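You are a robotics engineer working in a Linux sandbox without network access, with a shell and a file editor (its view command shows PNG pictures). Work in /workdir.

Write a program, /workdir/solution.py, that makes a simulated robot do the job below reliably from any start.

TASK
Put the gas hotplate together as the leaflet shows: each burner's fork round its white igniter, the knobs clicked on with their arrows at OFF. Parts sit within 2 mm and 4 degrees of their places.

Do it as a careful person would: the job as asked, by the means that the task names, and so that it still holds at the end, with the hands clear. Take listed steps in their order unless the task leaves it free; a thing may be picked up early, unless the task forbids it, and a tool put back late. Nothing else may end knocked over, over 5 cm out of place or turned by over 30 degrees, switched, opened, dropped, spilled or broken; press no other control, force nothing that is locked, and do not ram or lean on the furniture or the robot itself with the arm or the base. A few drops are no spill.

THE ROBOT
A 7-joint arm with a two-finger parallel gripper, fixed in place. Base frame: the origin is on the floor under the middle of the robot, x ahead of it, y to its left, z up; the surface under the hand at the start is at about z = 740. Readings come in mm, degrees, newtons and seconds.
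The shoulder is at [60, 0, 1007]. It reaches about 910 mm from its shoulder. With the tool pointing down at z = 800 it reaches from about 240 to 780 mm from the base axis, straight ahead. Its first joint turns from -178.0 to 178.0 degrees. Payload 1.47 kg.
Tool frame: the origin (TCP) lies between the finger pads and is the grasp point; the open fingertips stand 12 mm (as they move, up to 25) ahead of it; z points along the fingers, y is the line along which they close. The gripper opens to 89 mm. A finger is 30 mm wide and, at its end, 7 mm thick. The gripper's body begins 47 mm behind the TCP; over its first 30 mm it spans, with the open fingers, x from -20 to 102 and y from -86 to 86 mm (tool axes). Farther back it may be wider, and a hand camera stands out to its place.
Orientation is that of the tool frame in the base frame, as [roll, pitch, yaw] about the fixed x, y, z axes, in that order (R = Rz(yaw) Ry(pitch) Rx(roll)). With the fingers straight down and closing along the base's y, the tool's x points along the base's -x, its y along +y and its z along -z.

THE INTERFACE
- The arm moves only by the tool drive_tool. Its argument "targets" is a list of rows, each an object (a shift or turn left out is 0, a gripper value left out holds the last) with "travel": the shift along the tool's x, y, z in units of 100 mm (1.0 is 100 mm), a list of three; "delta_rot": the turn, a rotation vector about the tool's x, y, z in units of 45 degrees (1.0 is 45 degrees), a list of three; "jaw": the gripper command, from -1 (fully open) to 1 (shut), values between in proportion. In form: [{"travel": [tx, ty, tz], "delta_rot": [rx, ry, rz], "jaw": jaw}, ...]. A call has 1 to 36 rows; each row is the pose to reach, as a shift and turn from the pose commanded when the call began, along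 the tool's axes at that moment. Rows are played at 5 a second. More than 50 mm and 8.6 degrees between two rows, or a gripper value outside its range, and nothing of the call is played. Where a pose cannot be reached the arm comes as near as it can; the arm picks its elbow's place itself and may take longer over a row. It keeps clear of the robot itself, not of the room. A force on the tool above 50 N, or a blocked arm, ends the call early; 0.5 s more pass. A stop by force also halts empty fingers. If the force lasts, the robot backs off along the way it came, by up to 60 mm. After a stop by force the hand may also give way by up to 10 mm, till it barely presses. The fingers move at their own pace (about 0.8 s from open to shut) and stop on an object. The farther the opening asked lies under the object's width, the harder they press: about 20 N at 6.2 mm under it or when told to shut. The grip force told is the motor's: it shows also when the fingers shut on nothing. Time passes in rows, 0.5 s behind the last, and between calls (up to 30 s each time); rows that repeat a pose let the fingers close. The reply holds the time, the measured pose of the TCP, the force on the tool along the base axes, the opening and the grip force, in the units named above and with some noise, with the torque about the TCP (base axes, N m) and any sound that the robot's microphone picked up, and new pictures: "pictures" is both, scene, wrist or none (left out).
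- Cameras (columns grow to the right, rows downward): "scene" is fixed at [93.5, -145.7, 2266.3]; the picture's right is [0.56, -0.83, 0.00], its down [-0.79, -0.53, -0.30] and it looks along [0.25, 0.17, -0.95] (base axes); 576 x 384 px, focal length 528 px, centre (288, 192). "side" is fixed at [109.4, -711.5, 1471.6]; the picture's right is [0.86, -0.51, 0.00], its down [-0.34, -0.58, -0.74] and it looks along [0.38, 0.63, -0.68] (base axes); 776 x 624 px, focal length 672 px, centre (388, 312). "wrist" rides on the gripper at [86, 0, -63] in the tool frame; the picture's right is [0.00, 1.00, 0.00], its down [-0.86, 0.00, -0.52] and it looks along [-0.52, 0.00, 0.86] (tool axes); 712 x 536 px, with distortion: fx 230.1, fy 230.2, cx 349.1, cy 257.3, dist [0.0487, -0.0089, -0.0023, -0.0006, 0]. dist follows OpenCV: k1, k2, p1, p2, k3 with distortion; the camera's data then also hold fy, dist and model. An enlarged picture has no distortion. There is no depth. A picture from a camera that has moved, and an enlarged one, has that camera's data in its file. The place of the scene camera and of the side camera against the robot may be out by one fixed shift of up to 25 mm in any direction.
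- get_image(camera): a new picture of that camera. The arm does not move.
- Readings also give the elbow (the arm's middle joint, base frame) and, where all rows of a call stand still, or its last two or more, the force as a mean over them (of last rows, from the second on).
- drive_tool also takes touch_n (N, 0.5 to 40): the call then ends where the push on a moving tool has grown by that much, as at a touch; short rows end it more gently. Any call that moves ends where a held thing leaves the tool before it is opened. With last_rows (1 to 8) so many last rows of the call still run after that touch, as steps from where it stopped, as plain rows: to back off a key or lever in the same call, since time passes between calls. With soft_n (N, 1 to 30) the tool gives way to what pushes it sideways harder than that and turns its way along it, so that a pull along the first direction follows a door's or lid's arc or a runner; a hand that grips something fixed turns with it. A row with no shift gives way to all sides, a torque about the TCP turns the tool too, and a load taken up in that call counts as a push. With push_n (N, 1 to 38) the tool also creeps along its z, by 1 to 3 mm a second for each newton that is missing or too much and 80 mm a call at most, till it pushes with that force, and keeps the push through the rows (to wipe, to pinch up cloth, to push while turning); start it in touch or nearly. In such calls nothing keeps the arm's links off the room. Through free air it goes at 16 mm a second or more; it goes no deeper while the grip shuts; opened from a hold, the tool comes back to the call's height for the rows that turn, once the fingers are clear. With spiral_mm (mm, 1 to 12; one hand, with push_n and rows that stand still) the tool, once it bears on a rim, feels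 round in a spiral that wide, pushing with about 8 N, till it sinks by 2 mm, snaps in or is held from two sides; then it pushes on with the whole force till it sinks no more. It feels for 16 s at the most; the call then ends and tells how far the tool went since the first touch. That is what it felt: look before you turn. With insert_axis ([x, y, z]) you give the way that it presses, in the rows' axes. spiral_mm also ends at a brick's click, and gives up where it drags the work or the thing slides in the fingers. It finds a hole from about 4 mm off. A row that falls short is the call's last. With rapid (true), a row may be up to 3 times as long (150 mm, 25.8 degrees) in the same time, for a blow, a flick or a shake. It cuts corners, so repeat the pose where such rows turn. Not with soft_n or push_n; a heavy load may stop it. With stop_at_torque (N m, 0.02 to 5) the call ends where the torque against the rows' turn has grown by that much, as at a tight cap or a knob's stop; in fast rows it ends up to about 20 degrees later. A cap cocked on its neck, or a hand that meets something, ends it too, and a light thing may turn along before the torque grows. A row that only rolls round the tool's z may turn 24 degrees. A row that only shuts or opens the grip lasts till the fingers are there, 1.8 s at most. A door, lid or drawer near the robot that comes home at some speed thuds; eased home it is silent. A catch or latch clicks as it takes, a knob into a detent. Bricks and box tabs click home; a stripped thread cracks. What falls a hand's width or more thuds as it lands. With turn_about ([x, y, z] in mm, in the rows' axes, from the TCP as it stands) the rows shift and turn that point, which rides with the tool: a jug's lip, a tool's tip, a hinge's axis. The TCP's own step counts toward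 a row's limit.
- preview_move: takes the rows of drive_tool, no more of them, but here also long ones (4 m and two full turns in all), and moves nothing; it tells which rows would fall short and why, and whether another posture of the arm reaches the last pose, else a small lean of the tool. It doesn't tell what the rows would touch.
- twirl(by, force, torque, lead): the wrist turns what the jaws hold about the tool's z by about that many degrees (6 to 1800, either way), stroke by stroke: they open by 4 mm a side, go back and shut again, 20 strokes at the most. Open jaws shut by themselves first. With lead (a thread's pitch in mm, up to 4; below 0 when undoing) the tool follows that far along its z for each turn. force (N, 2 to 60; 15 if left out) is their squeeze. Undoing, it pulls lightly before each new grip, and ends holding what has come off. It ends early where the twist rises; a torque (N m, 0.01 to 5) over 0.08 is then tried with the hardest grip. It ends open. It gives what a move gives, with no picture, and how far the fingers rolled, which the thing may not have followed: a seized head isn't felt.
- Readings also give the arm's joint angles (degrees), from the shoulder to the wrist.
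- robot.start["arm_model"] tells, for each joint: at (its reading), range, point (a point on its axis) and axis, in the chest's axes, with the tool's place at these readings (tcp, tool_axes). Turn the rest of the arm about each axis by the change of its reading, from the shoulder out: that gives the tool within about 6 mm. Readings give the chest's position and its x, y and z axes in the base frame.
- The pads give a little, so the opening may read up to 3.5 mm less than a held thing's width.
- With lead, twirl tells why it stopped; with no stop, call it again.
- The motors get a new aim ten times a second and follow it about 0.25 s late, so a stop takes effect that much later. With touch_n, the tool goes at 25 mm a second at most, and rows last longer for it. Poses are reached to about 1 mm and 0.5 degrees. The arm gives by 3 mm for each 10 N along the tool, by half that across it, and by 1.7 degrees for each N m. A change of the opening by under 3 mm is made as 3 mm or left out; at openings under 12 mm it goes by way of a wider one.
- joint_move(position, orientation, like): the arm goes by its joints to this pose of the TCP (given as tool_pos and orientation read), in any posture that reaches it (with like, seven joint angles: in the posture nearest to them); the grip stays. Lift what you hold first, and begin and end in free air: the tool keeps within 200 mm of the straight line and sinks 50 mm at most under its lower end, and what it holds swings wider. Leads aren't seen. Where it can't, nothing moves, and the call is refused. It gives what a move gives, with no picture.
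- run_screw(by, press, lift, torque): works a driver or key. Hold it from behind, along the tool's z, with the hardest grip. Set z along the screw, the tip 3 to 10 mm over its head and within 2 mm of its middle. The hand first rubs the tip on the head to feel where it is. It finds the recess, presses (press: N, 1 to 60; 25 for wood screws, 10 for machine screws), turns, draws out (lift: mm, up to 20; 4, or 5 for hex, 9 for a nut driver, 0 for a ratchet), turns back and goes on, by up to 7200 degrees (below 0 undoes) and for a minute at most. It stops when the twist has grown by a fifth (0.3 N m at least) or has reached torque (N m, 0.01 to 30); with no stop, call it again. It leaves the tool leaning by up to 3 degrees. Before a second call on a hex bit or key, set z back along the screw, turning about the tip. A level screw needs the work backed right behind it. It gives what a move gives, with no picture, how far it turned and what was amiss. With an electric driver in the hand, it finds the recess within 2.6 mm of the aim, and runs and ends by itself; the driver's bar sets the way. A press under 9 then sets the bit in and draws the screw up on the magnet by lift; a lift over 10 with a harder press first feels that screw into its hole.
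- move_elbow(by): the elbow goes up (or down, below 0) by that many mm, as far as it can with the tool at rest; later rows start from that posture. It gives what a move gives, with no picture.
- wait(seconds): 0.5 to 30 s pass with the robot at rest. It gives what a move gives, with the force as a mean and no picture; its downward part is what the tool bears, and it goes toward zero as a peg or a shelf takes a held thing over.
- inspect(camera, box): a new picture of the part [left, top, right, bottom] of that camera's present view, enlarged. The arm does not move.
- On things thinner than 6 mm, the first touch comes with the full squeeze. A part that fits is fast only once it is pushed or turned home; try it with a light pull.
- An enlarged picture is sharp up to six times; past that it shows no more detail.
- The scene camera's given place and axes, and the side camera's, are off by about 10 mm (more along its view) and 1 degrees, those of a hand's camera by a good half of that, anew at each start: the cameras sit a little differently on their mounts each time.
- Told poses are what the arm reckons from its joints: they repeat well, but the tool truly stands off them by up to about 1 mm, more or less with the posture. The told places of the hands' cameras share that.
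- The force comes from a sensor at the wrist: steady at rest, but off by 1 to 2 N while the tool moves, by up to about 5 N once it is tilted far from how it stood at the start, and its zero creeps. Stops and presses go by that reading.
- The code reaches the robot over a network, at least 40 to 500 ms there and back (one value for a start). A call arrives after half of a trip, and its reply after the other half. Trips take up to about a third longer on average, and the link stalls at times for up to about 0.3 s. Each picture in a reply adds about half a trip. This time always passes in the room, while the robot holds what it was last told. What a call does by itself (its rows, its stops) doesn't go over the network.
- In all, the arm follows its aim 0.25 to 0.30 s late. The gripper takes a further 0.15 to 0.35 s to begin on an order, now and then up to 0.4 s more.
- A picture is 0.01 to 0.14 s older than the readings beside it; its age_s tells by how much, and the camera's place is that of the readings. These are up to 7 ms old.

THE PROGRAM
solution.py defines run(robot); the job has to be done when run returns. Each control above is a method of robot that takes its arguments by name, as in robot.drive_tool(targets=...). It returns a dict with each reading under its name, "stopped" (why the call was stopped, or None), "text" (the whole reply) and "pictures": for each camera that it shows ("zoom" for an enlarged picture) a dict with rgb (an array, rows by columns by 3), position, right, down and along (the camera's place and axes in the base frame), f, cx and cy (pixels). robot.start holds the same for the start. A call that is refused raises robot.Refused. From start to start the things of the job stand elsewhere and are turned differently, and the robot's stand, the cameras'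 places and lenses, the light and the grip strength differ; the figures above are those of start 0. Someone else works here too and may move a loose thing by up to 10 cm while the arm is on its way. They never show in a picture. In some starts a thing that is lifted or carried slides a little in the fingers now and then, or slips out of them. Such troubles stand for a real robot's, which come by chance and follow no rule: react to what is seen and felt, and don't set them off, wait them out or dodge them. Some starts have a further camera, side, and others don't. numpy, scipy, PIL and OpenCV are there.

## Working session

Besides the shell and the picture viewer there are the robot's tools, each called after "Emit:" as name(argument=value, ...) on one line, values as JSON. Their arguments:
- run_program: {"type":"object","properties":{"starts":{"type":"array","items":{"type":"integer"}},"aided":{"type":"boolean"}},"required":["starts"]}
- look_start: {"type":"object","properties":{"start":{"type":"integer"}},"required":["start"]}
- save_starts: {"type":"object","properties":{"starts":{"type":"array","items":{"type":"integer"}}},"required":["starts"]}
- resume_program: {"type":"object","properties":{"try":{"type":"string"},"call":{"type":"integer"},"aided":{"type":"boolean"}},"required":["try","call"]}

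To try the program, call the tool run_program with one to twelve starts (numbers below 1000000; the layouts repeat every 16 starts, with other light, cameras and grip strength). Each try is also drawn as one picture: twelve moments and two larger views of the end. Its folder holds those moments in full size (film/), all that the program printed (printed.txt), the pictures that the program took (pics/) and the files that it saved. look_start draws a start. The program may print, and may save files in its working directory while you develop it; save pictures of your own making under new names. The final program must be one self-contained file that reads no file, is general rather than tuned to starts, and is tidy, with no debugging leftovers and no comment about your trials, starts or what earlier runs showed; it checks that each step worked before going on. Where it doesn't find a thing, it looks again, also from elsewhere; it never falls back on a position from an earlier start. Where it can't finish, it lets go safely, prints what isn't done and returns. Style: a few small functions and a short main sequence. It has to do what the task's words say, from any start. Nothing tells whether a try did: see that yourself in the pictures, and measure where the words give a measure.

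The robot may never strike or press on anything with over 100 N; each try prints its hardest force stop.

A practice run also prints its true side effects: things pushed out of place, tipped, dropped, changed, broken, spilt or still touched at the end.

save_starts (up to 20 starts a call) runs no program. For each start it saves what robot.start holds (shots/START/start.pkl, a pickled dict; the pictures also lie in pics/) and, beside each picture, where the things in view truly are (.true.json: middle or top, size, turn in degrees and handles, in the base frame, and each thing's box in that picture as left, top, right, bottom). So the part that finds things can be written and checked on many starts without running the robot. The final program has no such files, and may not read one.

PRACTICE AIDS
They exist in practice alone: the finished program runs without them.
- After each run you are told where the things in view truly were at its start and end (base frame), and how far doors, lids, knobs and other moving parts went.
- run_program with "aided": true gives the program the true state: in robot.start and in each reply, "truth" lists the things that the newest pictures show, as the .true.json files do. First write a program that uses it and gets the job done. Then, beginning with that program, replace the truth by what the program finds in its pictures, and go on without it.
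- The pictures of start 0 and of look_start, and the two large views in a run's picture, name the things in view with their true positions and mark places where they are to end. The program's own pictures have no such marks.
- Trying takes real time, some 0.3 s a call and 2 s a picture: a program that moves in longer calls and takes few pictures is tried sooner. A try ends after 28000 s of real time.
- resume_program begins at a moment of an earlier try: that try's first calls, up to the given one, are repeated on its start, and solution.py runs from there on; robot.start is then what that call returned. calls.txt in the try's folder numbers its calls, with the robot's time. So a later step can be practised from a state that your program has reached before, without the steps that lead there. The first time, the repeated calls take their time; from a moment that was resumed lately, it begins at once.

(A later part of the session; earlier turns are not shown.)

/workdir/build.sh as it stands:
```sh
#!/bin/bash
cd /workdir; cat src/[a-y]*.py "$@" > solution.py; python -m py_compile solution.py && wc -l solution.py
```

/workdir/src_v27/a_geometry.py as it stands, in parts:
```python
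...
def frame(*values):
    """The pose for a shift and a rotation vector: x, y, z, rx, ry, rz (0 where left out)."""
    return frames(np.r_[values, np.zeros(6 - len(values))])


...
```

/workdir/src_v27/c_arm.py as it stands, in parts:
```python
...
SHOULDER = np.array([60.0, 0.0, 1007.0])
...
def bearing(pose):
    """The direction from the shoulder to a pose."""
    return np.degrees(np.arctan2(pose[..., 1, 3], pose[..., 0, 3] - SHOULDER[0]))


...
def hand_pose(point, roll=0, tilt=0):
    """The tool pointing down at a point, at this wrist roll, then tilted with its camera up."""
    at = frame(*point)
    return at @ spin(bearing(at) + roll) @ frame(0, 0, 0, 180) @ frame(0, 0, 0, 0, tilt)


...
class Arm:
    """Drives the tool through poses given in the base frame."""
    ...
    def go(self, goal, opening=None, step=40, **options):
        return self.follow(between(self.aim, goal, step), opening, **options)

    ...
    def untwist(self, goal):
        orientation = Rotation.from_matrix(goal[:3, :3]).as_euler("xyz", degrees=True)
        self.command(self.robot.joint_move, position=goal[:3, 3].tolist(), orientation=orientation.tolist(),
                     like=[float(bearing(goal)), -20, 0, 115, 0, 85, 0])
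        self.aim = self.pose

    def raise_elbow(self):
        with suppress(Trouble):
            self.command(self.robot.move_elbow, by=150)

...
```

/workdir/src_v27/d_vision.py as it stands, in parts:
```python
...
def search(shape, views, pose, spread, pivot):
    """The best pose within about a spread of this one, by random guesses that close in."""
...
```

Emit:
run_program(starts=[1013,1014,1015,1016,1017,1018,1019,1020,1021,1022,1023,1024])

```text
start 1013: the program ran to its end; ended at 925 s after 531 calls; force stops 0; side effects: none; picture: runs/038_start1013/film.png
truly, at the start (base frame, mm): hotplate base middle [418.0, 79.0, 789.0], turned -92.0 degrees; large drip ring middle [365.0, 453.0, 747.0], turned 178.0 degrees; large burner body middle [699.0, 203.0, 756.0], turned -169.0 degrees; large flame ring middle [696.0, 52.0, 748.0], turned -100.0 degrees; black ring cap middle [718.0, -73.0, 747.0], turned -179.0 degrees; inner flame crown middle [451.0, 594.0, 750.0], turned 125.0 degrees; inner burner disc middle [328.0, 622.0, 747.0], turned -24.0 degrees; large grate middle [630.0, 487.0, 774.0], turned 118.0 degrees; small drip ring middle [382.0, -284.0, 747.0], turned -22.0 degrees; small burner body middle [847.0, -240.0, 755.0], turned 153.0 degrees; small flame ring middle [771.0, -371.0, 748.0], turned 70.0 degrees; small burner disc middle [638.0, -205.0, 747.0], turned 98.0 degrees; small grate middle [602.0, -396.0, 774.0], turned 57.0 degrees; red gas knob middle [309.0, -459.0, 754.0], turned 91.0 degrees; red gas knob middle [421.0, -513.0, 754.0], turned -165.0 degrees; red gas knob middle [372.0, -428.0, 754.0], turned 56.0 degrees
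truly, at the end (base frame, mm): hotplate base middle [418.0, 79.0, 789.0], turned -92.0 degrees; large drip ring middle [449.0, 188.0, 807.0], turned 147.0 degrees; large burner body middle [443.0, 188.0, 822.0], turned -93.0 degrees; large flame ring middle [449.0, 188.0, 834.0], turned -83.0 degrees; black ring cap middle [450.0, 189.0, 843.0], turned -150.0 degrees; inner flame crown middle [449.0, 189.0, 836.0], turned 93.0 degrees; inner burner disc middle [449.0, 188.0, 847.0], turned -66.0 degrees; large grate middle [448.0, 188.0, 834.0], turned 88.0 degrees; small drip ring middle [442.0, -46.0, 807.0], turned 6.0 degrees; small burner body middle [437.0, -46.0, 821.0], turned -92.0 degrees; small flame ring middle [443.0, -47.0, 834.0], turned 58.0 degrees; small burner disc middle [443.0, -47.0, 843.0], turned 65.0 degrees; small grate middle [442.0, -47.0, 834.0], turned 88.0 degrees; red gas knob middle [291.0, -42.0, 817.0], turned -92.0 degrees; red gas knob middle [296.0, 142.0, 817.0], turned -92.0 degrees; red gas knob middle [299.0, 242.0, 817.0], turned -91.0 degrees
Trying again: the fingers did not close on the small burner disc
The hotplate is put together.

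start 1014: the program ran to its end; ended at 940 s after 511 calls; force stops 0; side effects: none; picture: runs/038_start1014/film.png
truly, at the start (base frame, mm): hotplate base middle [425.0, 22.0, 789.0], turned -88.0 degrees; large drip ring middle [360.0, 376.0, 747.0], turned -91.0 degrees; large burner body middle [724.0, 208.0, 756.0], turned 118.0 degrees; large flame ring middle [669.0, 71.0, 748.0], turned -91.0 degrees; black ring cap middle [725.0, -76.0, 747.0], turned -125.0 degrees; inner flame crown middle [535.0, 560.0, 750.0], turned 15.0 degrees; inner burner disc middle [384.0, 575.0, 747.0], turned 157.0 degrees; large grate middle [634.0, 406.0, 774.0], turned -175.0 degrees; small drip ring middle [328.0, -322.0, 747.0], turned -102.0 degrees; small burner body middle [677.0, -252.0, 755.0], turned -111.0 degrees; small flame ring middle [458.0, -306.0, 748.0], turned -13.0 degrees; small burner disc middle [823.0, -329.0, 747.0], turned -126.0 degrees; small grate middle [614.0, -469.0, 774.0], turned -1.0 degrees; red gas knob middle [364.0, -458.0, 754.0], turned -37.0 degrees; red gas knob middle [385.0, -525.0, 754.0], turned -46.0 degrees; red gas knob middle [451.0, -439.0, 754.0], turned -115.0 degrees
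truly, at the end (base frame, mm): hotplate base middle [425.0, 22.0, 789.0], turned -88.0 degrees; large drip ring middle [448.0, 133.0, 807.0], turned -119.0 degrees; large burner body middle [443.0, 133.0, 822.0], turned -88.0 degrees; large flame ring middle [449.0, 133.0, 834.0], turned -79.0 degrees; black ring cap middle [449.0, 133.0, 843.0], turned -102.0 degrees; inner flame crown middle [449.0, 134.0, 836.0], turned 7.0 degrees; inner burner disc middle [449.0, 134.0, 847.0], turned 115.0 degrees; large grate middle [449.0, 133.0, 834.0], turned -178.0 degrees; small drip ring middle [456.0, -101.0, 807.0], turned -71.0 degrees; small burner body middle [450.0, -101.0, 821.0], turned -88.0 degrees; small flame ring middle [457.0, -102.0, 834.0], turned 9.0 degrees; small burner disc middle [457.0, -102.0, 843.0], turned -165.0 degrees; small grate middle [456.0, -102.0, 834.0], turned 2.0 degrees; red gas knob middle [300.0, 79.0, 817.0], turned -88.0 degrees; red gas knob middle [305.0, -106.0, 817.0], turned -89.0 degrees; red gas knob middle [297.0, 179.0, 817.0], turned -88.0 degrees
The hotplate is put together.

start 1015: the program ran to its end; ended at 791 s after 496 calls; force stops 0; side effects: none; picture: runs/038_start1015/film.png
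truly, at the start (base frame, mm): hotplate base middle [445.0, 70.0, 789.0], turned -90.0 degrees; large drip ring middle [387.0, 418.0, 747.0], turned -88.0 degrees; large burner body middle [719.0, 216.0, 756.0], turned -72.0 degrees; large flame ring middle [715.0, 71.0, 748.0], turned -176.0 degrees; black ring cap middle [745.0, -53.0, 747.0], turned -86.0 degrees; inner flame crown middle [323.0, 631.0, 750.0], turned 63.0 degrees; inner burner disc middle [437.0, 578.0, 747.0], turned -140.0 degrees; large grate middle [679.0, 541.0, 774.0], turned 68.0 degrees; small drip ring middle [360.0, -275.0, 747.0], turned -1.0 degrees; small burner body middle [712.0, -168.0, 755.0], turned 96.0 degrees; small flame ring middle [856.0, -231.0, 748.0], turned -48.0 degrees; small burner disc middle [720.0, -312.0, 747.0], turned 151.0 degrees; small grate middle [562.0, -332.0, 774.0], turned -84.0 degrees; red gas knob middle [436.0, -524.0, 754.0], turned 40.0 degrees; red gas knob middle [351.0, -467.0, 754.0], turned 25.0 degrees; red gas knob middle [498.0, -508.0, 754.0], turned -31.0 degrees
truly, at the end (base frame, mm): hotplate base middle [445.0, 70.0, 789.0], turned -90.0 degrees; large drip ring middle [473.0, 180.0, 807.0], turned -118.0 degrees; large burner body middle [468.0, 180.0, 822.0], turned -91.0 degrees; large flame ring middle [473.0, 180.0, 834.0], turned -157.0 degrees; black ring cap middle [473.0, 180.0, 843.0], turned -77.0 degrees; inner flame crown middle [474.0, 179.0, 836.0], turned 1.0 degrees; inner burner disc middle [473.0, 180.0, 847.0], turned 179.0 degrees; large grate middle [474.0, 180.0, 834.0], turned 0.0 degrees; small drip ring middle [473.0, -55.0, 807.0], turned 28.0 degrees; small burner body middle [467.0, -55.0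, 821.0], turned -90.0 degrees; small flame ring middle [473.0, -55.0, 834.0], turned 11.0 degrees; small burner disc middle [474.0, -55.0, 843.0], turned 171.0 degrees; small grate middle [473.0, -55.0, 834.0], turned -90.0 degrees; red gas knob middle [322.0, -55.0, 817.0], turned -90.0 degrees; red gas knob middle [322.0, 230.0, 817.0], turned -90.0 degrees; red gas knob middle [322.0, 130.0, 817.0], turned -90.0 degrees
The hotplate is put together.

start 1016: the program ran to its end; ended at 871 s after 465 calls; force stops 0; side effects: none; picture: runs/038_start1016/film.png
truly, at the start (base frame, mm): hotplate base middle [421.0, 23.0, 789.0], turned -92.0 degrees; large drip ring middle [400.0, 424.0, 747.0], turned 22.0 degrees; large burner body middle [735.0, 212.0, 756.0], turned -82.0 degrees; large flame ring middle [678.0, 77.0, 748.0], turned -96.0 degrees; black ring cap middle [748.0, -57.0, 747.0], turned -95.0 degrees; inner flame crown middle [375.0, 588.0, 750.0], turned 161.0 degrees; inner burner disc middle [298.0, 590.0, 747.0], turned 171.0 degrees; large grate middle [657.0, 398.0, 774.0], turned 96.0 degrees; small drip ring middle [375.0, -317.0, 747.0], turned -1.0 degrees; small burner body middle [677.0, -211.0, 755.0], turned -113.0 degrees; small flame ring middle [829.0, -216.0, 748.0], turned 140.0 degrees; small burner disc middle [725.0, -315.0, 747.0], turned -113.0 degrees; small grate middle [581.0, -483.0, 774.0], turned -90.0 degrees; red gas knob middle [348.0, -471.0, 754.0], turned 179.0 degrees; red gas knob middle [459.0, -527.0, 754.0], turned -159.0 degrees; red gas knob middle [499.0, -352.0, 754.0], turned 18.0 degrees
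truly, at the end (base frame, mm): hotplate base middle [421.0, 23.0, 789.0], turned -92.0 degrees; large drip ring middle [452.0, 132.0, 807.0], turned -10.0 degrees; large burner body middle [446.0, 132.0, 822.0], turned -92.0 degrees; large flame ring middle [452.0, 132.0, 834.0], turned -79.0 degrees; black ring cap middle [452.0, 132.0, 843.0], turned -57.0 degrees; inner flame crown middle [452.0, 132.0, 836.0], turned 119.0 degrees; inner burner disc middle [452.0, 133.0, 847.0], turned 120.0 degrees; large grate middle [452.0, 132.0, 834.0], turned 88.0 degrees; small drip ring middle [445.0, -103.0, 807.0], turned 26.0 degrees; small burner body middle [439.0, -103.0, 821.0], turned -91.0 degrees; small flame ring middle [445.0, -103.0, 834.0], turned 108.0 degrees; small burner disc middle [446.0, -103.0, 843.0], turned -84.0 degrees; small grate middle [446.0, -104.0, 834.0], turned -92.0 degrees; red gas knob middle [303.0, 186.0, 817.0], turned -92.0 degrees; red gas knob middle [300.0, 86.0, 817.0], turned -92.0 degrees; red gas knob middle [294.0, -99.0, 817.0], turned -92.0 degrees
The hotplate is put together.

start 1017: the program ran to its end; ended at 1006 s after 629 calls; force stops 0; side effects: none; picture: runs/038_start1017/film.png
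truly, at the start (base frame, mm): hotplate base middle [445.0, 70.0, 789.0], turned -90.0 degrees; large drip ring middle [352.0, 416.0, 747.0], turned -82.0 degrees; large burner body middle [720.0, 271.0, 756.0], turned -15.0 degrees; large flame ring middle [690.0, 126.0, 748.0], turned -82.0 degrees; black ring cap middle [709.0, -16.0, 747.0], turned -151.0 degrees; inner flame crown middle [440.0, 592.0, 750.0], turned -121.0 degrees; inner burner disc middle [340.0, 660.0, 747.0], turned -62.0 degrees; large grate middle [734.0, 475.0, 774.0], turned -98.0 degrees; small drip ring middle [342.0, -268.0, 747.0], turned -82.0 degrees; small burner body middle [746.0, -226.0, 755.0], turned 145.0 degrees; small flame ring middle [853.0, -227.0, 748.0], turned -143.0 degrees; small burner disc middle [691.0, -417.0, 747.0], turned -90.0 degrees; small grate middle [542.0, -275.0, 774.0], turned -87.0 degrees; red gas knob middle [385.0, -390.0, 754.0], turned -90.0 degrees; red gas knob middle [323.0, -495.0, 754.0], turned 162.0 degrees; red gas knob middle [420.0, -513.0, 754.0], turned 130.0 degrees
truly, at the end (base frame, mm): hotplate base middle [445.0, 70.0, 789.0], turned -90.0 degrees; large drip ring middle [473.0, 179.0, 807.0], turned -112.0 degrees; large burner body middle [467.0, 180.0, 822.0], turned -89.0 degrees; large flame ring middle [473.0, 180.0, 834.0], turned -72.0 degrees; black ring cap middle [474.0, 180.0, 843.0], turned -122.0 degrees; inner flame crown middle [473.0, 180.0, 836.0], turned -161.0 degrees; inner burner disc middle [473.0, 180.0, 847.0], turned -112.0 degrees; large grate middle [473.0, 181.0, 834.0], turned -180.0 degrees; small drip ring middle [473.0, -54.0, 807.0], turned -51.0 degrees; small burner body middle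 [467.0, -54.0, 821.0], turned -91.0 degrees; small flame ring middle [473.0, -54.0, 834.0], turned 166.0 degrees; small burner disc middle [473.0, -54.0, 843.0], turned -50.0 degrees; small grate middle [472.0, -54.0, 834.0], turned -90.0 degrees; red gas knob middle [322.0, 230.0, 817.0], turned -90.0 degrees; red gas knob middle [322.0, -55.0, 817.0], turned -90.0 degrees; red gas knob middle [322.0, 130.0, 817.0], turned -90.0 degrees
Trying again: the arm did not get to its goal: out of reach
Trying again: the arm did not get to its goal: out of reach
Trying again: the arm did not get to its goal: out of reach
Trying again: the arm did not get to its goal: out of reach
Trying again: the arm did not get to its goal: out of reach
Trying again: the arm did not get to its goal: out of reach
Trying again: the arm did not get to its goal: out of reach
Trying again: the arm did not get to its goal: out of reach
Trying again: the arm did not get to its goal: out of reach
Trying again: the arm did not get to its goal: out of reach
Trying again: the arm did not get to its goal: out of reach
Trying again: the arm did not get to its goal: out of reach
Trying again: the arm did not get to its goal: out of reach
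Trying again: the arm did not get to its goal: out of reach
Trying again: the arm did not get to its goal: out of reach
Trying again: the arm did not get to its goal: out of reach
Trying again: the arm did not get to its goal: out of reach
The hotplate is put together.

start 1018: the program ran to its end; ended at 1270 s after 751 calls; force stops 0; side effects: none; picture: runs/038_start1018/film.png
truly, at the start (base frame, mm): hotplate base middle [445.0, 70.0, 789.0], turned -90.0 degrees; large drip ring middle [362.0, 451.0, 747.0], turned 104.0 degrees; large burner body middle [721.0, 265.0, 756.0], turned -51.0 degrees; large flame ring middle [711.0, 101.0, 748.0], turned -86.0 degrees; black ring cap middle [698.0, -44.0, 747.0], turned -80.0 degrees; inner flame crown middle [415.0, 654.0, 750.0], turned -40.0 degrees; inner burner disc middle [523.0, 340.0, 747.0], turned 57.0 degrees; large grate middle [698.0, 489.0, 774.0], turned 18.0 degrees; small drip ring middle [352.0, -270.0, 747.0], turned -89.0 degrees; small burner body middle [684.0, -166.0, 755.0], turned -34.0 degrees; small flame ring middle [755.0, -267.0, 748.0], turned 80.0 degrees; small burner disc middle [796.0, -414.0, 747.0], turned -62.0 degrees; small grate middle [561.0, -343.0, 774.0], turned 126.0 degrees; red gas knob middle [311.0, -458.0, 754.0], turned -2.0 degrees; red gas knob middle [286.0, -402.0, 754.0], turned 132.0 degrees; red gas knob middle [405.0, -509.0, 754.0], turned -133.0 degrees
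truly, at the end (base frame, mm): hotplate base middle [445.0, 70.0, 789.0], turned -90.0 degrees; large drip ring middle [473.0, 179.0, 807.0], turned 64.0 degrees; large burner body middle [468.0, 180.0, 822.0], turned -91.0 degrees; large flame ring middle [473.0, 180.0, 834.0], turned -67.0 degrees; black ring cap middle [473.0, 180.0, 843.0], turned -58.0 degrees; inner flame crown middle [474.0, 179.0, 836.0], turned -60.0 degrees; inner burner disc middle [473.0, 180.0, 847.0], turned -13.0 degrees; large grate middle [473.0, 181.0, 834.0], turned 0.0 degrees; small drip ring middle [473.0, -55.0, 807.0], turned -60.0 degrees; small burner body middle [467.0, -55.0, 821.0], turned -90.0 degrees; small flame ring middle [473.0, -55.0, 834.0], turned 70.0 degrees; small burner disc middle [473.0, -54.0, 843.0], turned -72.0 degrees; small grate middle [474.0, -55.0, 834.0], turned 180.0 degrees; red gas knob middle [322.0, -55.0, 817.0], turned -90.0 degrees; red gas knob middle [322.0, 230.0, 817.0], turned -90.0 degrees; red gas knob middle [322.0, 130.0, 817.0], turned -90.0 degrees
Trying again: the fingers did not close on the black ring cap
Trying again: the arm did not get to its goal: out of reach
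The hotplate is put together.

start 1019: the program ran to its end; ended at 999 s after 570 calls; force stops 0; side effects: none; picture: runs/038_start1019/film.png
truly, at the start (base frame, mm): hotplate base middle [446.0, -30.0, 789.0], turned -90.0 degrees; large drip ring middle [310.0, 346.0, 747.0], turned -86.0 degrees; large burner body middle [719.0, 179.0, 756.0], turned -78.0 degrees; large flame ring middle [699.0, 33.0, 748.0], turned -84.0 degrees; black ring cap middle [693.0, -134.0, 747.0], turned -111.0 degrees; inner flame crown middle [300.0, 489.0, 750.0], turned -115.0 degrees; inner burner disc middle [523.0, 254.0, 747.0], turned 71.0 degrees; large grate middle [587.0, 426.0, 774.0], turned 10.0 degrees; small drip ring middle [357.0, -378.0, 747.0], turned -72.0 degrees; small burner body middle [696.0, -260.0, 755.0], turned -95.0 degrees; small flame ring middle [799.0, -424.0, 748.0], turned 83.0 degrees; small burner disc middle [710.0, -396.0, 747.0], turned 162.0 degrees; small grate middle [547.0, -373.0, 774.0], turned 90.0 degrees; red gas knob middle [374.0, -516.0, 754.0], turned 95.0 degrees; red gas knob middle [526.0, -497.0, 754.0], turned 22.0 degrees; red gas knob middle [437.0, -567.0, 754.0], turned -127.0 degrees
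truly, at the end (base frame, mm): hotplate base middle [446.0, -30.0, 789.0], turned -90.0 degrees; large drip ring middle [474.0, 80.0, 807.0], turned -124.0 degrees; large burner body middle [467.0, 81.0, 822.0], turned -89.0 degrees; large flame ring middle [473.0, 81.0, 834.0], turned -74.0 degrees; black ring cap middle [473.0, 80.0, 843.0], turned -80.0 degrees; inner flame crown middle [473.0, 80.0, 836.0], turned -164.0 degrees; inner burner disc middle [474.0, 79.0, 847.0], turned 11.0 degrees; large grate middle [474.0, 80.0, 834.0], turned 0.0 degrees; small drip ring middle [473.0, -154.0, 807.0], turned -44.0 degrees; small burner body middle [467.0, -155.0, 821.0], turned -90.0 degrees; small flame ring middle [474.0, -154.0, 834.0], turned 85.0 degrees; small burner disc middle [473.0, -154.0, 843.0], turned -158.0 degrees; small grate middle [474.0, -154.0, 834.0], turned 90.0 degrees; red gas knob middle [322.0, 130.0, 817.0], turned -90.0 degrees; red gas knob middle [322.0, -155.0, 817.0], turned -90.0 degrees; red gas knob middle [322.0, 30.0, 817.0], turned -90.0 degrees
The hotplate is put together.

start 1020: the program ran to its end; ended at 1008 s after 522 calls; force stops 0; side effects: none; picture: runs/038_start1020/film.png
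truly, at the start (base frame, mm): hotplate base middle [428.0, 57.0, 789.0], turned -87.0 degrees; large drip ring middle [391.0, 428.0, 747.0], turned -70.0 degrees; large burner body middle [693.0, 252.0, 756.0], turned -90.0 degrees; large flame ring middle [692.0, 108.0, 748.0], turned -172.0 degrees; black ring cap middle [673.0, -19.0, 747.0], turned -91.0 degrees; inner flame crown middle [407.0, 588.0, 750.0], turned -172.0 degrees; inner burner disc middle [338.0, 591.0, 747.0], turned -149.0 degrees; large grate middle [680.0, 478.0, 774.0], turned 21.0 degrees; small drip ring middle [392.0, -266.0, 747.0], turned 1.0 degrees; small burner body middle [723.0, -134.0, 755.0], turned 76.0 degrees; small flame ring middle [618.0, -480.0, 748.0], turned 97.0 degrees; small burner disc middle [822.0, -283.0, 747.0], turned 119.0 degrees; small grate middle [625.0, -292.0, 774.0], turned -96.0 degrees; red gas knob middle [276.0, -507.0, 754.0], turned -20.0 degrees; red gas knob middle [354.0, -427.0, 754.0], turned -75.0 degrees; red gas knob middle [431.0, -443.0, 754.0], turned 28.0 degrees
truly, at the end (base frame, mm): hotplate base middle [428.0, 57.0, 789.0], turned -87.0 degrees; large drip ring middle [449.0, 168.0, 807.0], turned -95.0 degrees; large burner body middle [442.0, 168.0, 822.0], turned -87.0 degrees; large flame ring middle [449.0, 168.0, 834.0], turned -148.0 degrees; black ring cap middle [449.0, 169.0, 843.0], turned -57.0 degrees; inner flame crown middle [449.0, 168.0, 836.0], turned 149.0 degrees; inner burner disc middle [448.0, 168.0, 847.0], turned 174.0 degrees; large grate middle [448.0, 168.0, 834.0], turned 3.0 degrees; small drip ring middle [462.0, -66.0, 807.0], turned 32.0 degrees; small burner body middle [457.0, -66.0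, 821.0], turned -87.0 degrees; small flame ring middle [463.0, -66.0, 834.0], turned 150.0 degrees; small burner disc middle [463.0, -66.0, 843.0], turned 112.0 degrees; small grate middle [463.0, -66.0, 834.0], turned -87.0 degrees; red gas knob middle [312.0, -75.0, 817.0], turned -87.0 degrees; red gas knob middle [295.0, 209.0, 817.0], turned -86.0 degrees; red gas knob middle [301.0, 110.0, 817.0], turned -87.0 degrees
The hotplate is put together.

start 1021: the program ran to its end; ended at 852 s after 472 calls; force stops 0; side effects: none; picture: runs/038_start1021/film.png
truly, at the start (base frame, mm): hotplate base middle [473.0, 37.0, 789.0], turned -90.0 degrees; large drip ring middle [454.0, 384.0, 747.0], turned -98.0 degrees; large burner body middle [742.0, 205.0, 756.0], turned -53.0 degrees; large flame ring middle [738.0, 67.0, 748.0], turned -91.0 degrees; black ring cap middle [785.0, -59.0, 747.0], turned 75.0 degrees; inner flame crown middle [313.0, 327.0, 750.0], turned 144.0 degrees; inner burner disc middle [485.0, 543.0, 747.0], turned 45.0 degrees; large grate middle [706.0, 505.0, 774.0], turned -74.0 degrees; small drip ring middle [394.0, -338.0, 747.0], turned -91.0 degrees; small burner body middle [748.0, -177.0, 755.0], turned 83.0 degrees; small flame ring middle [767.0, -264.0, 748.0], turned 2.0 degrees; small burner disc middle [807.0, -403.0, 747.0], turned -60.0 degrees; small grate middle [595.0, -370.0, 774.0], turned -106.0 degrees; red gas knob middle [305.0, -516.0, 754.0], turned 64.0 degrees; red gas knob middle [416.0, -478.0, 754.0], turned 83.0 degrees; red gas knob middle [430.0, -565.0, 754.0], turned -167.0 degrees
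truly, at the end (base frame, mm): hotplate base middle [473.0, 37.0, 789.0], turned -90.0 degrees; large drip ring middle [501.0, 146.0, 807.0], turned -118.0 degrees; large burner body middle [494.0, 146.0, 822.0], turned -91.0 degrees; large flame ring middle [500.0, 146.0, 834.0], turned -102.0 degrees; black ring cap middle [501.0, 147.0, 843.0], turned 174.0 degrees; inner flame crown middle [500.0, 147.0, 836.0], turned 107.0 degrees; inner burner disc middle [501.0, 146.0, 847.0], turned 14.0 degrees; large grate middle [500.0, 146.0, 834.0], turned -90.0 degrees; small drip ring middle [499.0, -88.0, 807.0], turned -62.0 degrees; small burner body middle [494.0, -89.0, 821.0], turned -90.0 degrees; small flame ring middle [499.0, -89.0, 834.0], turned 32.0 degrees; small burner disc middle [500.0, -89.0, 843.0], turned -11.0 degrees; small grate middle [500.0, -88.0, 834.0], turned -90.0 degrees; red gas knob middle [349.0, -88.0, 817.0], turned -90.0 degrees; red gas knob middle [350.0, 197.0, 817.0], turned -90.0 degrees; red gas knob middle [349.0, 97.0, 817.0], turned -90.0 degrees
The hotplate is put together.

start 1022: the program ran to its end; ended at 840 s after 415 calls; force stops 0; side effects: none; picture: runs/038_start1022/film.png
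truly, at the start (base frame, mm): hotplate base middle [433.0, 69.0, 789.0], turned -89.0 degrees; large drip ring middle [400.0, 447.0, 747.0], turned -99.0 degrees; large burner body middle [743.0, 239.0, 756.0], turned 92.0 degrees; large flame ring middle [675.0, 115.0, 748.0], turned -97.0 degrees; black ring cap middle [731.0, -9.0, 747.0], turned -88.0 degrees; inner flame crown middle [417.0, 669.0, 750.0], turned 144.0 degrees; inner burner disc middle [381.0, 599.0, 747.0], turned 136.0 degrees; large grate middle [666.0, 525.0, 774.0], turned -167.0 degrees; small drip ring middle [483.0, -473.0, 747.0], turned -179.0 degrees; small burner body middle [709.0, -233.0, 755.0], turned 100.0 degrees; small flame ring middle [718.0, -134.0, 748.0], turned -48.0 degrees; small burner disc middle [642.0, -463.0, 747.0], turned 89.0 degrees; small grate middle [560.0, -300.0, 774.0], turned -92.0 degrees; red gas knob middle [289.0, -485.0, 754.0], turned 12.0 degrees; red gas knob middle [370.0, -297.0, 754.0], turned 77.0 degrees; red gas knob middle [438.0, -323.0, 754.0], turned -112.0 degrees
truly, at the end (base frame, mm): hotplate base middle [433.0, 69.0, 789.0], turned -89.0 degrees; large drip ring middle [458.0, 180.0, 807.0], turned -129.0 degrees; large burner body middle [452.0, 180.0, 822.0], turned -89.0 degrees; large flame ring middle [458.0, 179.0, 834.0], turned -86.0 degrees; black ring cap middle [459.0, 180.0, 843.0], turned -56.0 degrees; inner flame crown middle [458.0, 180.0, 836.0], turned 86.0 degrees; inner burner disc middle [459.0, 179.0, 847.0], turned 98.0 degrees; large grate middle [459.0, 180.0, 834.0], turned -179.0 degrees; small drip ring middle [463.0, -55.0, 807.0], turned -150.0 degrees; small burner body middle [457.0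, -55.0, 821.0], turned -89.0 degrees; small flame ring middle [463.0, -55.0, 834.0], turned -47.0 degrees; small burner disc middle [462.0, -55.0, 843.0], turned 140.0 degrees; small grate middle [462.0, -56.0, 834.0], turned -89.0 degrees; red gas knob middle [312.0, -58.0, 817.0], turned -89.0 degrees; red gas knob middle [307.0, 227.0, 817.0], turned -89.0 degrees; red gas knob middle [308.0, 127.0, 817.0], turned -89.0 degrees
The hotplate is put together.

start 1023: the program ran to its end; ended at 1063 s after 552 calls; force stops 0; side effects: none; picture: runs/038_start1023/film.png
truly, at the start (base frame, mm): hotplate base middle [433.0, 81.0, 789.0], turned -90.0 degrees; large drip ring middle [357.0, 452.0, 747.0], turned -83.0 degrees; large burner body middle [710.0, 271.0, 756.0], turned -79.0 degrees; large flame ring middle [672.0, 119.0, 748.0], turned -92.0 degrees; black ring cap middle [748.0, -15.0, 747.0], turned 158.0 degrees; inner flame crown middle [303.0, 616.0, 750.0], turned -149.0 degrees; inner burner disc middle [443.0, 611.0, 747.0], turned -108.0 degrees; large grate middle [599.0, 454.0, 774.0], turned -90.0 degrees; small drip ring middle [350.0, -244.0, 747.0], turned -11.0 degrees; small burner body middle [709.0, -193.0, 755.0], turned -7.0 degrees; small flame ring middle [753.0, -386.0, 748.0], turned -107.0 degrees; small burner disc middle [813.0, -264.0, 747.0], turned -155.0 degrees; small grate middle [542.0, -278.0, 774.0], turned -97.0 degrees; red gas knob middle [335.0, -385.0, 754.0], turned 2.0 degrees; red gas knob middle [418.0, -452.0, 754.0], turned 24.0 degrees; red gas knob middle [478.0, -426.0, 754.0], turned 156.0 degrees
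truly, at the end (base frame, mm): hotplate base middle [433.0, 81.0, 789.0], turned -90.0 degrees; large drip ring middle [460.0, 192.0, 807.0], turned -123.0 degrees; large burner body middle [454.0, 191.0, 822.0], turned -90.0 degrees; large flame ring middle [460.0, 191.0, 834.0], turned -82.0 degrees; black ring cap middle [461.0, 192.0, 843.0], turned 168.0 degrees; inner flame crown middle [460.0, 191.0, 836.0], turned 171.0 degrees; inner burner disc middle [460.0, 191.0, 847.0], turned -137.0 degrees; large grate middle [462.0, 191.0, 834.0], turned -90.0 degrees; small drip ring middle [461.0, -44.0, 807.0], turned 19.0 degrees; small burner body middle [454.0, -44.0, 821.0], turned -88.0 degrees; small flame ring middle [461.0, -44.0, 834.0], turned -48.0 degrees; small burner disc middle [460.0, -44.0, 843.0], turned -175.0 degrees; small grate middle [460.0, -43.0, 834.0], turned -90.0 degrees; red gas knob middle [309.0, 141.0, 817.0], turned -90.0 degrees; red gas knob middle [309.0, -44.0, 817.0], turned -90.0 degrees; red gas knob middle [309.0, 241.0, 817.0], turned -90.0 degrees
The hotplate is put together.

start 1024: the program ran to its end; ended at 840 s after 508 calls; force stops 0; side effects: none; picture: runs/038_start1024/film.png
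truly, at the start (base frame, mm): hotplate base middle [426.0, 122.0, 789.0], turned 88.0 degrees; large drip ring middle [411.0, 509.0, 747.0], turned 97.0 degrees; large burner body middle [750.0, 301.0, 756.0], turned 108.0 degrees; large flame ring middle [680.0, 170.0, 748.0], turned -90.0 degrees; black ring cap middle [742.0, 43.0, 747.0], turned -101.0 degrees; inner flame crown middle [274.0, 681.0, 750.0], turned -152.0 degrees; inner burner disc middle [365.0, 654.0, 747.0], turned 168.0 degrees; large grate middle [637.0, 587.0, 774.0], turned -175.0 degrees; small drip ring middle [372.0, -210.0, 747.0], turned -86.0 degrees; small burner body middle [797.0, -256.0, 755.0], turned 107.0 degrees; small flame ring middle [655.0, -87.0, 748.0], turned 162.0 degrees; small burner disc middle [637.0, -418.0, 747.0], turned 25.0 degrees; small grate middle [599.0, -252.0, 774.0], turned -91.0 degrees; red gas knob middle [332.0, -419.0, 754.0], turned 69.0 degrees; red gas knob middle [371.0, -328.0, 754.0], turned -137.0 degrees; red gas knob middle [463.0, -330.0, 754.0], turned 150.0 degrees
truly, at the end (base frame, mm): hotplate base middle [426.0, 122.0, 789.0], turned 88.0 degrees; large drip ring middle [394.0, 13.0, 807.0], turned 34.0 degrees; large burner body middle [400.0, 13.0, 822.0], turned 87.0 degrees; large flame ring middle [394.0, 13.0, 834.0], turned -102.0 degrees; black ring cap middle [394.0, 14.0, 843.0], turned -112.0 degrees; inner flame crown middle [394.0, 13.0, 836.0], turned 134.0 degrees; inner burner disc middle [394.0, 12.0, 847.0], turned 106.0 degrees; large grate middle [394.0, 13.0, 834.0], turned 88.0 degrees; small drip ring middle [403.0, 248.0, 807.0], turned -17.0 degrees; small burner body middle [408.0, 247.0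, 821.0], turned 87.0 degrees; small flame ring middle [402.0, 248.0, 834.0], turned -150.0 degrees; small burner disc middle [403.0, 248.0, 843.0], turned 103.0 degrees; small grate middle [403.0, 247.0, 834.0], turned -92.0 degrees; red gas knob middle [553.0, 243.0, 817.0], turned 88.0 degrees; red gas knob middle [544.0, -42.0, 817.0], turned 88.0 degrees; red gas knob middle [547.0, 58.0, 817.0], turned 88.0 degrees
The hotplate is put together.
```

```bash
cd /workdir; awk '{printf "%s:%d%s ", $1, $2, substr($4,1,1)}' runs/038_start1017/calls.txt | fold -w 200 | tail -22
```

```text
151:317d 152:319d 153:320d 154:321d 155:323d 156:324d 157:325d 158:327d 159:328d 160:329d 161:330d 162:332d 163:333d 164:334d 165:336d 166:337d 167:338d 168:339d 169:341d 170:342d 171:343d 172:345d 17
3:346d 174:347d 175:348d 176:349d 177:351d 178:352d 179:353d 180:355d 181:356d 182:357d 183:358d 184:360d 185:361d 186:362d 187:364d 188:365d 189:366d 190:367d 191:368d 192:370d 193:371d 194:372d 195:
374d 196:375d 197:376d 198:377d 199:379d 200:380d 201:382d 202:390j 203:393d 204:393i 205:394i 206:394i 207:395i 208:395i 209:395i 210:396i 211:400d 212:400i 213:400i 214:401i 215:401i 216:402i 217:40
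2i 218:409d 219:409i 220:412d 221:413i 222:416d 223:417i 224:428d 225:429i 226:429i 227:429i 228:430i 229:430i 230:433d 231:433i 232:433i 233:434i 234:434i 235:434i 236:437d 237:437i 238:437i 239:438i
 240:438i 241:439i 242:442d 243:443i 244:443i 245:443i 246:444i 247:444i 248:448d 249:449i 250:449i 251:449i 252:450i 253:450i 254:456d 255:456i 256:456i 257:457i 258:457i 259:457i 260:467d 261:467i 2
62:468d 263:471d 264:473d 265:479d 266:479i 267:481d 268:483d 269:485d 270:487d 271:490d 272:490i 273:491i 274:491i 275:492i 276:492i 277:498d 278:498i 279:499d 280:502d 281:504d 282:508d 283:509i 284
:510d 285:514d 286:515d 287:518d 288:521d 289:521i 290:521i 291:522i 292:522i 293:523i 294:527d 295:527i 296:527i 297:528i 298:528i 299:528i 300:534d 301:534i 302:535i 303:535i 304:535i 305:536i 306:5
44d 307:544i 308:546d 309:548d 310:550d 311:555d 312:555i 313:557d 314:560d 315:561d 316:563d 317:567d 318:567i 319:567i 320:568i 321:568i 322:568i 323:573d 324:573i 325:573i 326:573i 327:574i 328:574
i 329:577d 330:577i 331:578i 332:578i 333:578i 334:579i 335:583d 336:583i 337:583i 338:584i 339:584i 340:584i 341:590d 342:590i 343:591i 344:591i 345:591i 346:592i 347:596d 348:596i 349:597i 350:597i 
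351:597i 352:598i 353:602d 354:602i 355:602i 356:603i 357:603i 358:604i 359:609d 360:609i 361:610i 362:610i 363:611i 364:611i 365:615d 366:616i 367:616i 368:616i 369:617i 370:617i 371:621d 372:621i 37
3:622i 374:622i 375:622i 376:623i 377:628d 378:629i 379:629i 380:629i 381:630i 382:630i 383:635d 384:635i 385:636i 386:636i 387:636i 388:637i 389:642d 390:642i 391:643d 392:646d 393:648d 394:649d 395:
651d 396:653d 397:658d 398:658i 399:659i 400:659i 401:659i 402:660i 403:662d 404:663i 405:663i 406:663i 407:664i 408:664i 409:667d 410:667i 411:667i 412:668i 413:668i 414:669i 415:671d 416:671i 417:67
2i 418:672i 419:672i 420:673i 421:677d 422:677i 423:677i 424:678i 425:678i 426:678i 427:684d 428:684i 429:685i 430:685i 431:685i 432:686i 433:690d 434:690i 435:691i 436:691i 437:691i 438:692i 439:696d
 440:696i 441:697i 442:697i 443:697i 444:698i 445:703d 446:704i 447:704i 448:704i 449:705i 450:705i 451:710d 452:710i 453:711i 454:711i 455:711i 456:712i 457:719d 458:719i 459:721d 460:724d 461:725d 4
62:729d 463:731d 464:733d 465:734i 466:737d 467:737i 468:739d 469:741d 470:743d 471:745d 472:745i 473:753d 474:753i 475:759d 476:761d 477:766d 478:766i 479:770d 480:772d 481:774d 482:778d 483:778i 484
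:779i 485:779i 486:779i 487:780i 488:787d 489:787i 490:789d 491:791d 492:793d 493:795d 494:795i 495:802d 496:802i 497:809d 498:813d 499:814d 500:816d 501:820d 502:820i 503:820i 504:821i 505:821i 506:8
21i 507:827d 508:827i 509:833d 510:833i 511:835d 512:837d 513:839d 514:845d 515:846i 516:848d 517:850d 518:852d 519:854d 520:857d 521:861d 522:861i 523:861i 524:862i 525:862i 526:862i 527:870d 528:870
i 529:877d 530:878i 531:879d 532:882d 533:883d 534:890d 535:890i 536:892d 537:894d 538:900d 539:902d 540:904d 541:906d 542:910d 543:910i 544:910i 545:911i 546:911i 547:911i 548:918d 549:918i 550:925d 
551:925i 552:927d 553:929d 554:931d 555:936d 556:936i 557:938d 558:941d 559:943d 560:945d 561:947d 562:950d 563:951i 564:951i 565:951i 566:952i 567:952i 568:956d 569:957i 570:957i 571:957i 572:958i 57
3:958i 574:961d 575:962i 576:962i 577:962i 578:963i 579:963i 580:967d 581:967i 582:967i 583:968i 584:968i 585:968i 586:973d 587:973i 588:973i 589:974i 590:974i 591:974i 592:977d 593:977i 594:978i 595:
978i 596:978i 597:979i 598:981d 599:981i 600:982i 601:982i 602:983i 603:983i 604:985d 605:986i 606:986i 607:986i 608:987i 609:987i 610:991d 611:991i 612:992i 613:992i 614:992i 615:993i 616:995d 617:99
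6i 618:996i 619:996i 620:997i 621:997i 622:1000d 623:1000i 624:1000i 625:1001i 626:1001i 627:1001i 628:1003d 629:1006d 
```

View /workdir/runs/038_start1017/film.png

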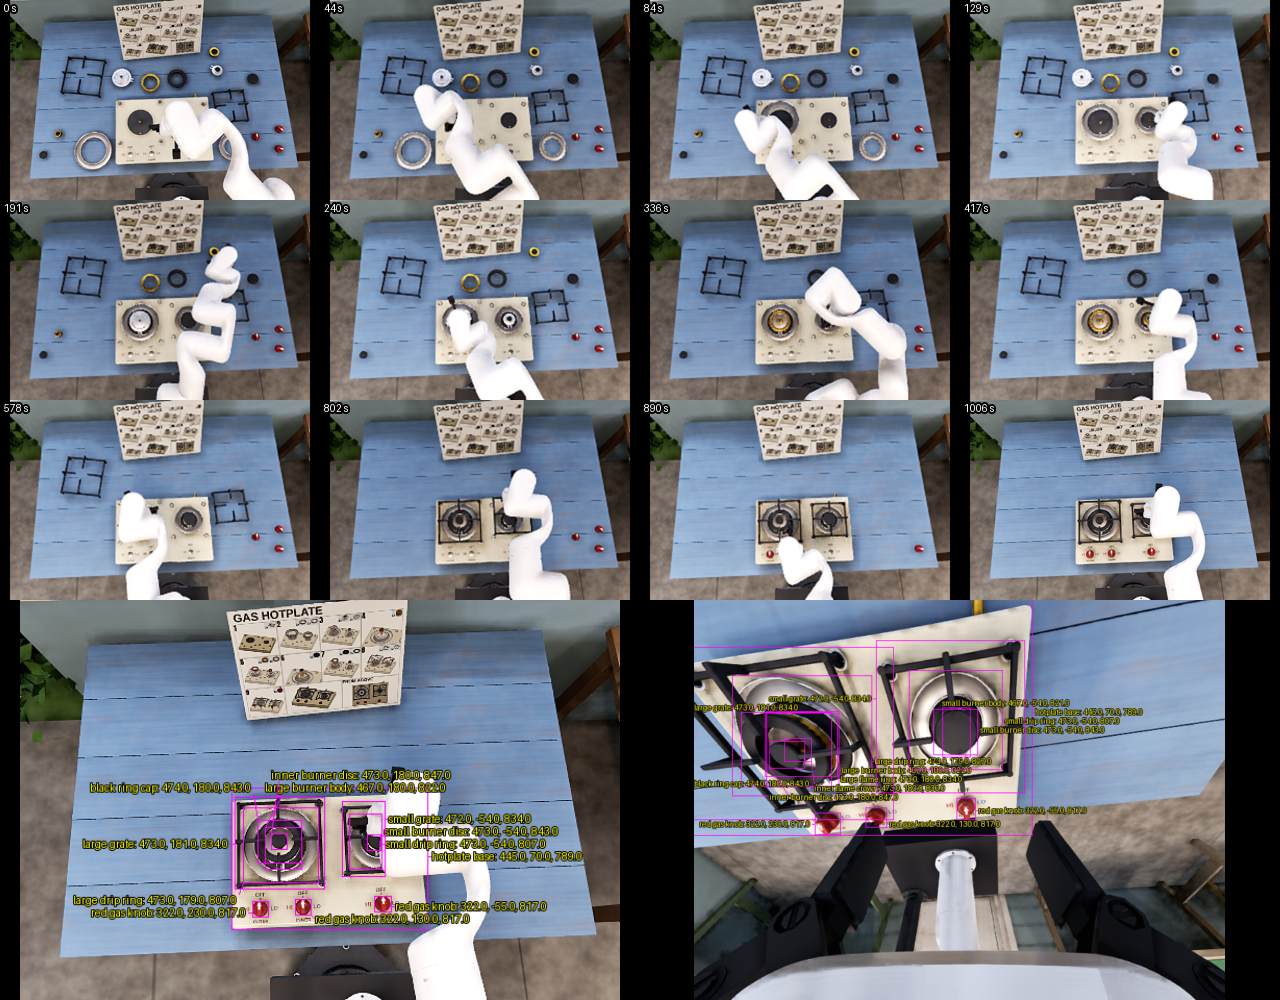

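```bash
cd /workdir; awk '{printf "%s:%d%s ", $1, $2, substr($4,1,1)}' runs/038_start1017/calls.txt | cut -d' ' -f105-156 | fold -w 200; echo; awk '{printf "%s:%d%s ", $1, $2, substr($4,1,1)}' runs/038_start1018/calls.txt | tr ' ' '\n' | grep -B12 j | tr '\n' ' ' | fold -w 200; ls dbg
cat > dbg/probe.py <<'E'


def run(robot):
    arm = Arm(robot)
    def say(tag):
        r = arm.reply
        print(tag, r["tool_pos"], r["orientation"], r["joint angles"], r["elbow"], r["stopped"], {k: v for k, v in r.items() if k.startswith(("out of", "joints allow"))})
    say("start")
    print([(j["at"], j["range"]) for j in robot.start.get("arm_model", {}).get("joints", [])] if isinstance(robot.start.get("arm_model"), dict) else robot.start.get("arm_model"))
    angle = np.radians(bearing(arm.aim))
    rest = SHOULDER + (420 * np.cos(angle), 420 * np.sin(angle), 60)
    arm.go(frame(*rest - arm.aim[:3, 3]) @ arm.aim); say("go")
    arm.raise_elbow(); say("elbow")
    try:
        arm.untwist(hand_pose(rest)); say("untwist")
    except Trouble as t: print(t)
E
./build.sh dbg/probe.py
```

```text
105:235i 106:237d 107:240d 108:242d 109:244d 110:247d 111:247i 112:247i 113:248i 114:248i 115:249i 116:254d 117:255i 118:256d 119:259d 120:260d 121:264d 122:264i 123:266d 124:270d 125:272d 126:274d 12
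7:277d 128:278i 129:278i 130:278i 131:279i 132:279i 133:286d 134:287i 135:288d 136:291d 137:293d 138:298d 139:298i 140:300d 141:303d 142:304d 143:307d 144:311d 145:311i 146:312i 147:312i 148:312i 149:
313i 150:316d 151:317d 152:319d 153:320d 154:321d 155:323d 156:324d

229:447i 230:447i 231:447i 232:448i 233:454d 234:454i 235:456d 236:458d 237:460d 238:462d 239:465d 240:469d 241:471j -- 578:1045d 579:1046i 580:1047d 581:1049d 582:1056d 583:1059d 584:1061d 585:1063d 
586:1066d 587:1067d 588:1068d 589:1072d 590:1076j calib.py
chk.py
drop.py
flip.py
grasp.py
grate.py
hang.py
log.py
lost.py
m_tip.py
nudge.py
regrate.py
replay.py
spread.py
sure0.py
survey.py
1607 solution.py
```

Emit:
resume_program(try="runs/038_start1017", call=154, aided=true)

```text
start 1017: the program ran to its end; ended at 330 s after 3 calls; force stops 0; side effects: none; picture: runs/039_start1017/film.png
truly, at the start (base frame, mm): hotplate base middle [445.0, 70.0, 789.0], turned -90.0 degrees; large drip ring middle [352.0, 416.0, 747.0], turned -82.0 degrees; large burner body middle [720.0, 271.0, 756.0], turned -15.0 degrees; large flame ring middle [690.0, 126.0, 748.0], turned -82.0 degrees; black ring cap middle [709.0, -16.0, 747.0], turned -151.0 degrees; inner flame crown middle [440.0, 592.0, 750.0], turned -121.0 degrees; inner burner disc middle [340.0, 660.0, 747.0], turned -62.0 degrees; large grate middle [734.0, 475.0, 774.0], turned -98.0 degrees; small drip ring middle [342.0, -268.0, 747.0], turned -82.0 degrees; small burner body middle [746.0, -226.0, 755.0], turned 145.0 degrees; small flame ring middle [853.0, -227.0, 748.0], turned -143.0 degrees; small burner disc middle [691.0, -417.0, 747.0], turned -90.0 degrees; small grate middle [542.0, -275.0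, 774.0], turned -87.0 degrees; red gas knob middle [385.0, -390.0, 754.0], turned -90.0 degrees; red gas knob middle [323.0, -495.0, 754.0], turned 162.0 degrees; red gas knob middle [420.0, -513.0, 754.0], turned 130.0 degrees
truly, at the end (base frame, mm): hotplate base middle [445.0, 70.0, 789.0], turned -90.0 degrees; large drip ring middle [473.0, 179.0, 807.0], turned -112.0 degrees; large burner body middle [467.0, 180.0, 822.0], turned -89.0 degrees; large flame ring middle [473.0, 180.0, 834.0], turned -72.0 degrees; black ring cap middle [709.0, -16.0, 747.0], turned -151.0 degrees; inner flame crown middle [473.0, 180.0, 836.0], turned -161.0 degrees; inner burner disc middle [340.0, 660.0, 747.0], turned -62.0 degrees; large grate middle [734.0, 475.0, 774.0], turned -98.0 degrees; small drip ring middle [473.0, -54.0, 807.0], turned -51.0 degrees; small burner body middle [467.0, -54.0, 821.0], turned -91.0 degrees; small flame ring middle [473.0, -54.0, 834.0], turned 166.0 degrees; small burner disc middle [691.0, -417.0, 747.0], turned -90.0 degrees; small grate middle [542.0, -275.0, 774.0], turned -87.0 degrees; red gas knob middle [385.0, -390.0, 754.0], turned -90.0 degrees; red gas knob middle [323.0, -495.0, 754.0], turned 162.0 degrees; red gas knob middle [420.0, -513.0, 754.0], turned 130.0 degrees
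start [454.9, -66.6, 975.8] [179.4, -0.2, 40.5] [-63.1, 62.2, 103.2, 103.6, 119.5, -94.8, -175.4] [220.0, -203.1, 1153.9] None {"joints allow a turn about the tool's z of": [360.0, 0.0]}
[]
go [454.9, -65.3, 978.8] [179.3, -0.2, 40.5] [-62.9, 62.0, 103.4, 103.2, 119.7, -95.1, -175.4] [220.9, -202.0, 1154.9] None {'out of reach, approached as far as the arm can': 'row 1 (row 1: joint 6, 7 at its end (1 is at the shoulder); short by 28.0 mm and 0.0 degrees)', "joints allow a turn about the tool's z of": [360.0, 0.0]}
elbow [454.9, -65.3, 978.6] [179.4, -0.2, 40.5] [-62.9, 62.0, 103.4, 103.3, 119.7, -95.1, -175.4] [220.9, -202.0, 1154.9] None {'out of reach, approached as far as the arm can': 'row 1'}
untwist [474.0, -70.0, 1067.4] [-179.8, -0.1, -9.6] [-19.1, -11.8, 8.4, 112.9, 1.9, 78.7, -1.6] [53.9, 10.0, 1304.0] None {}
```

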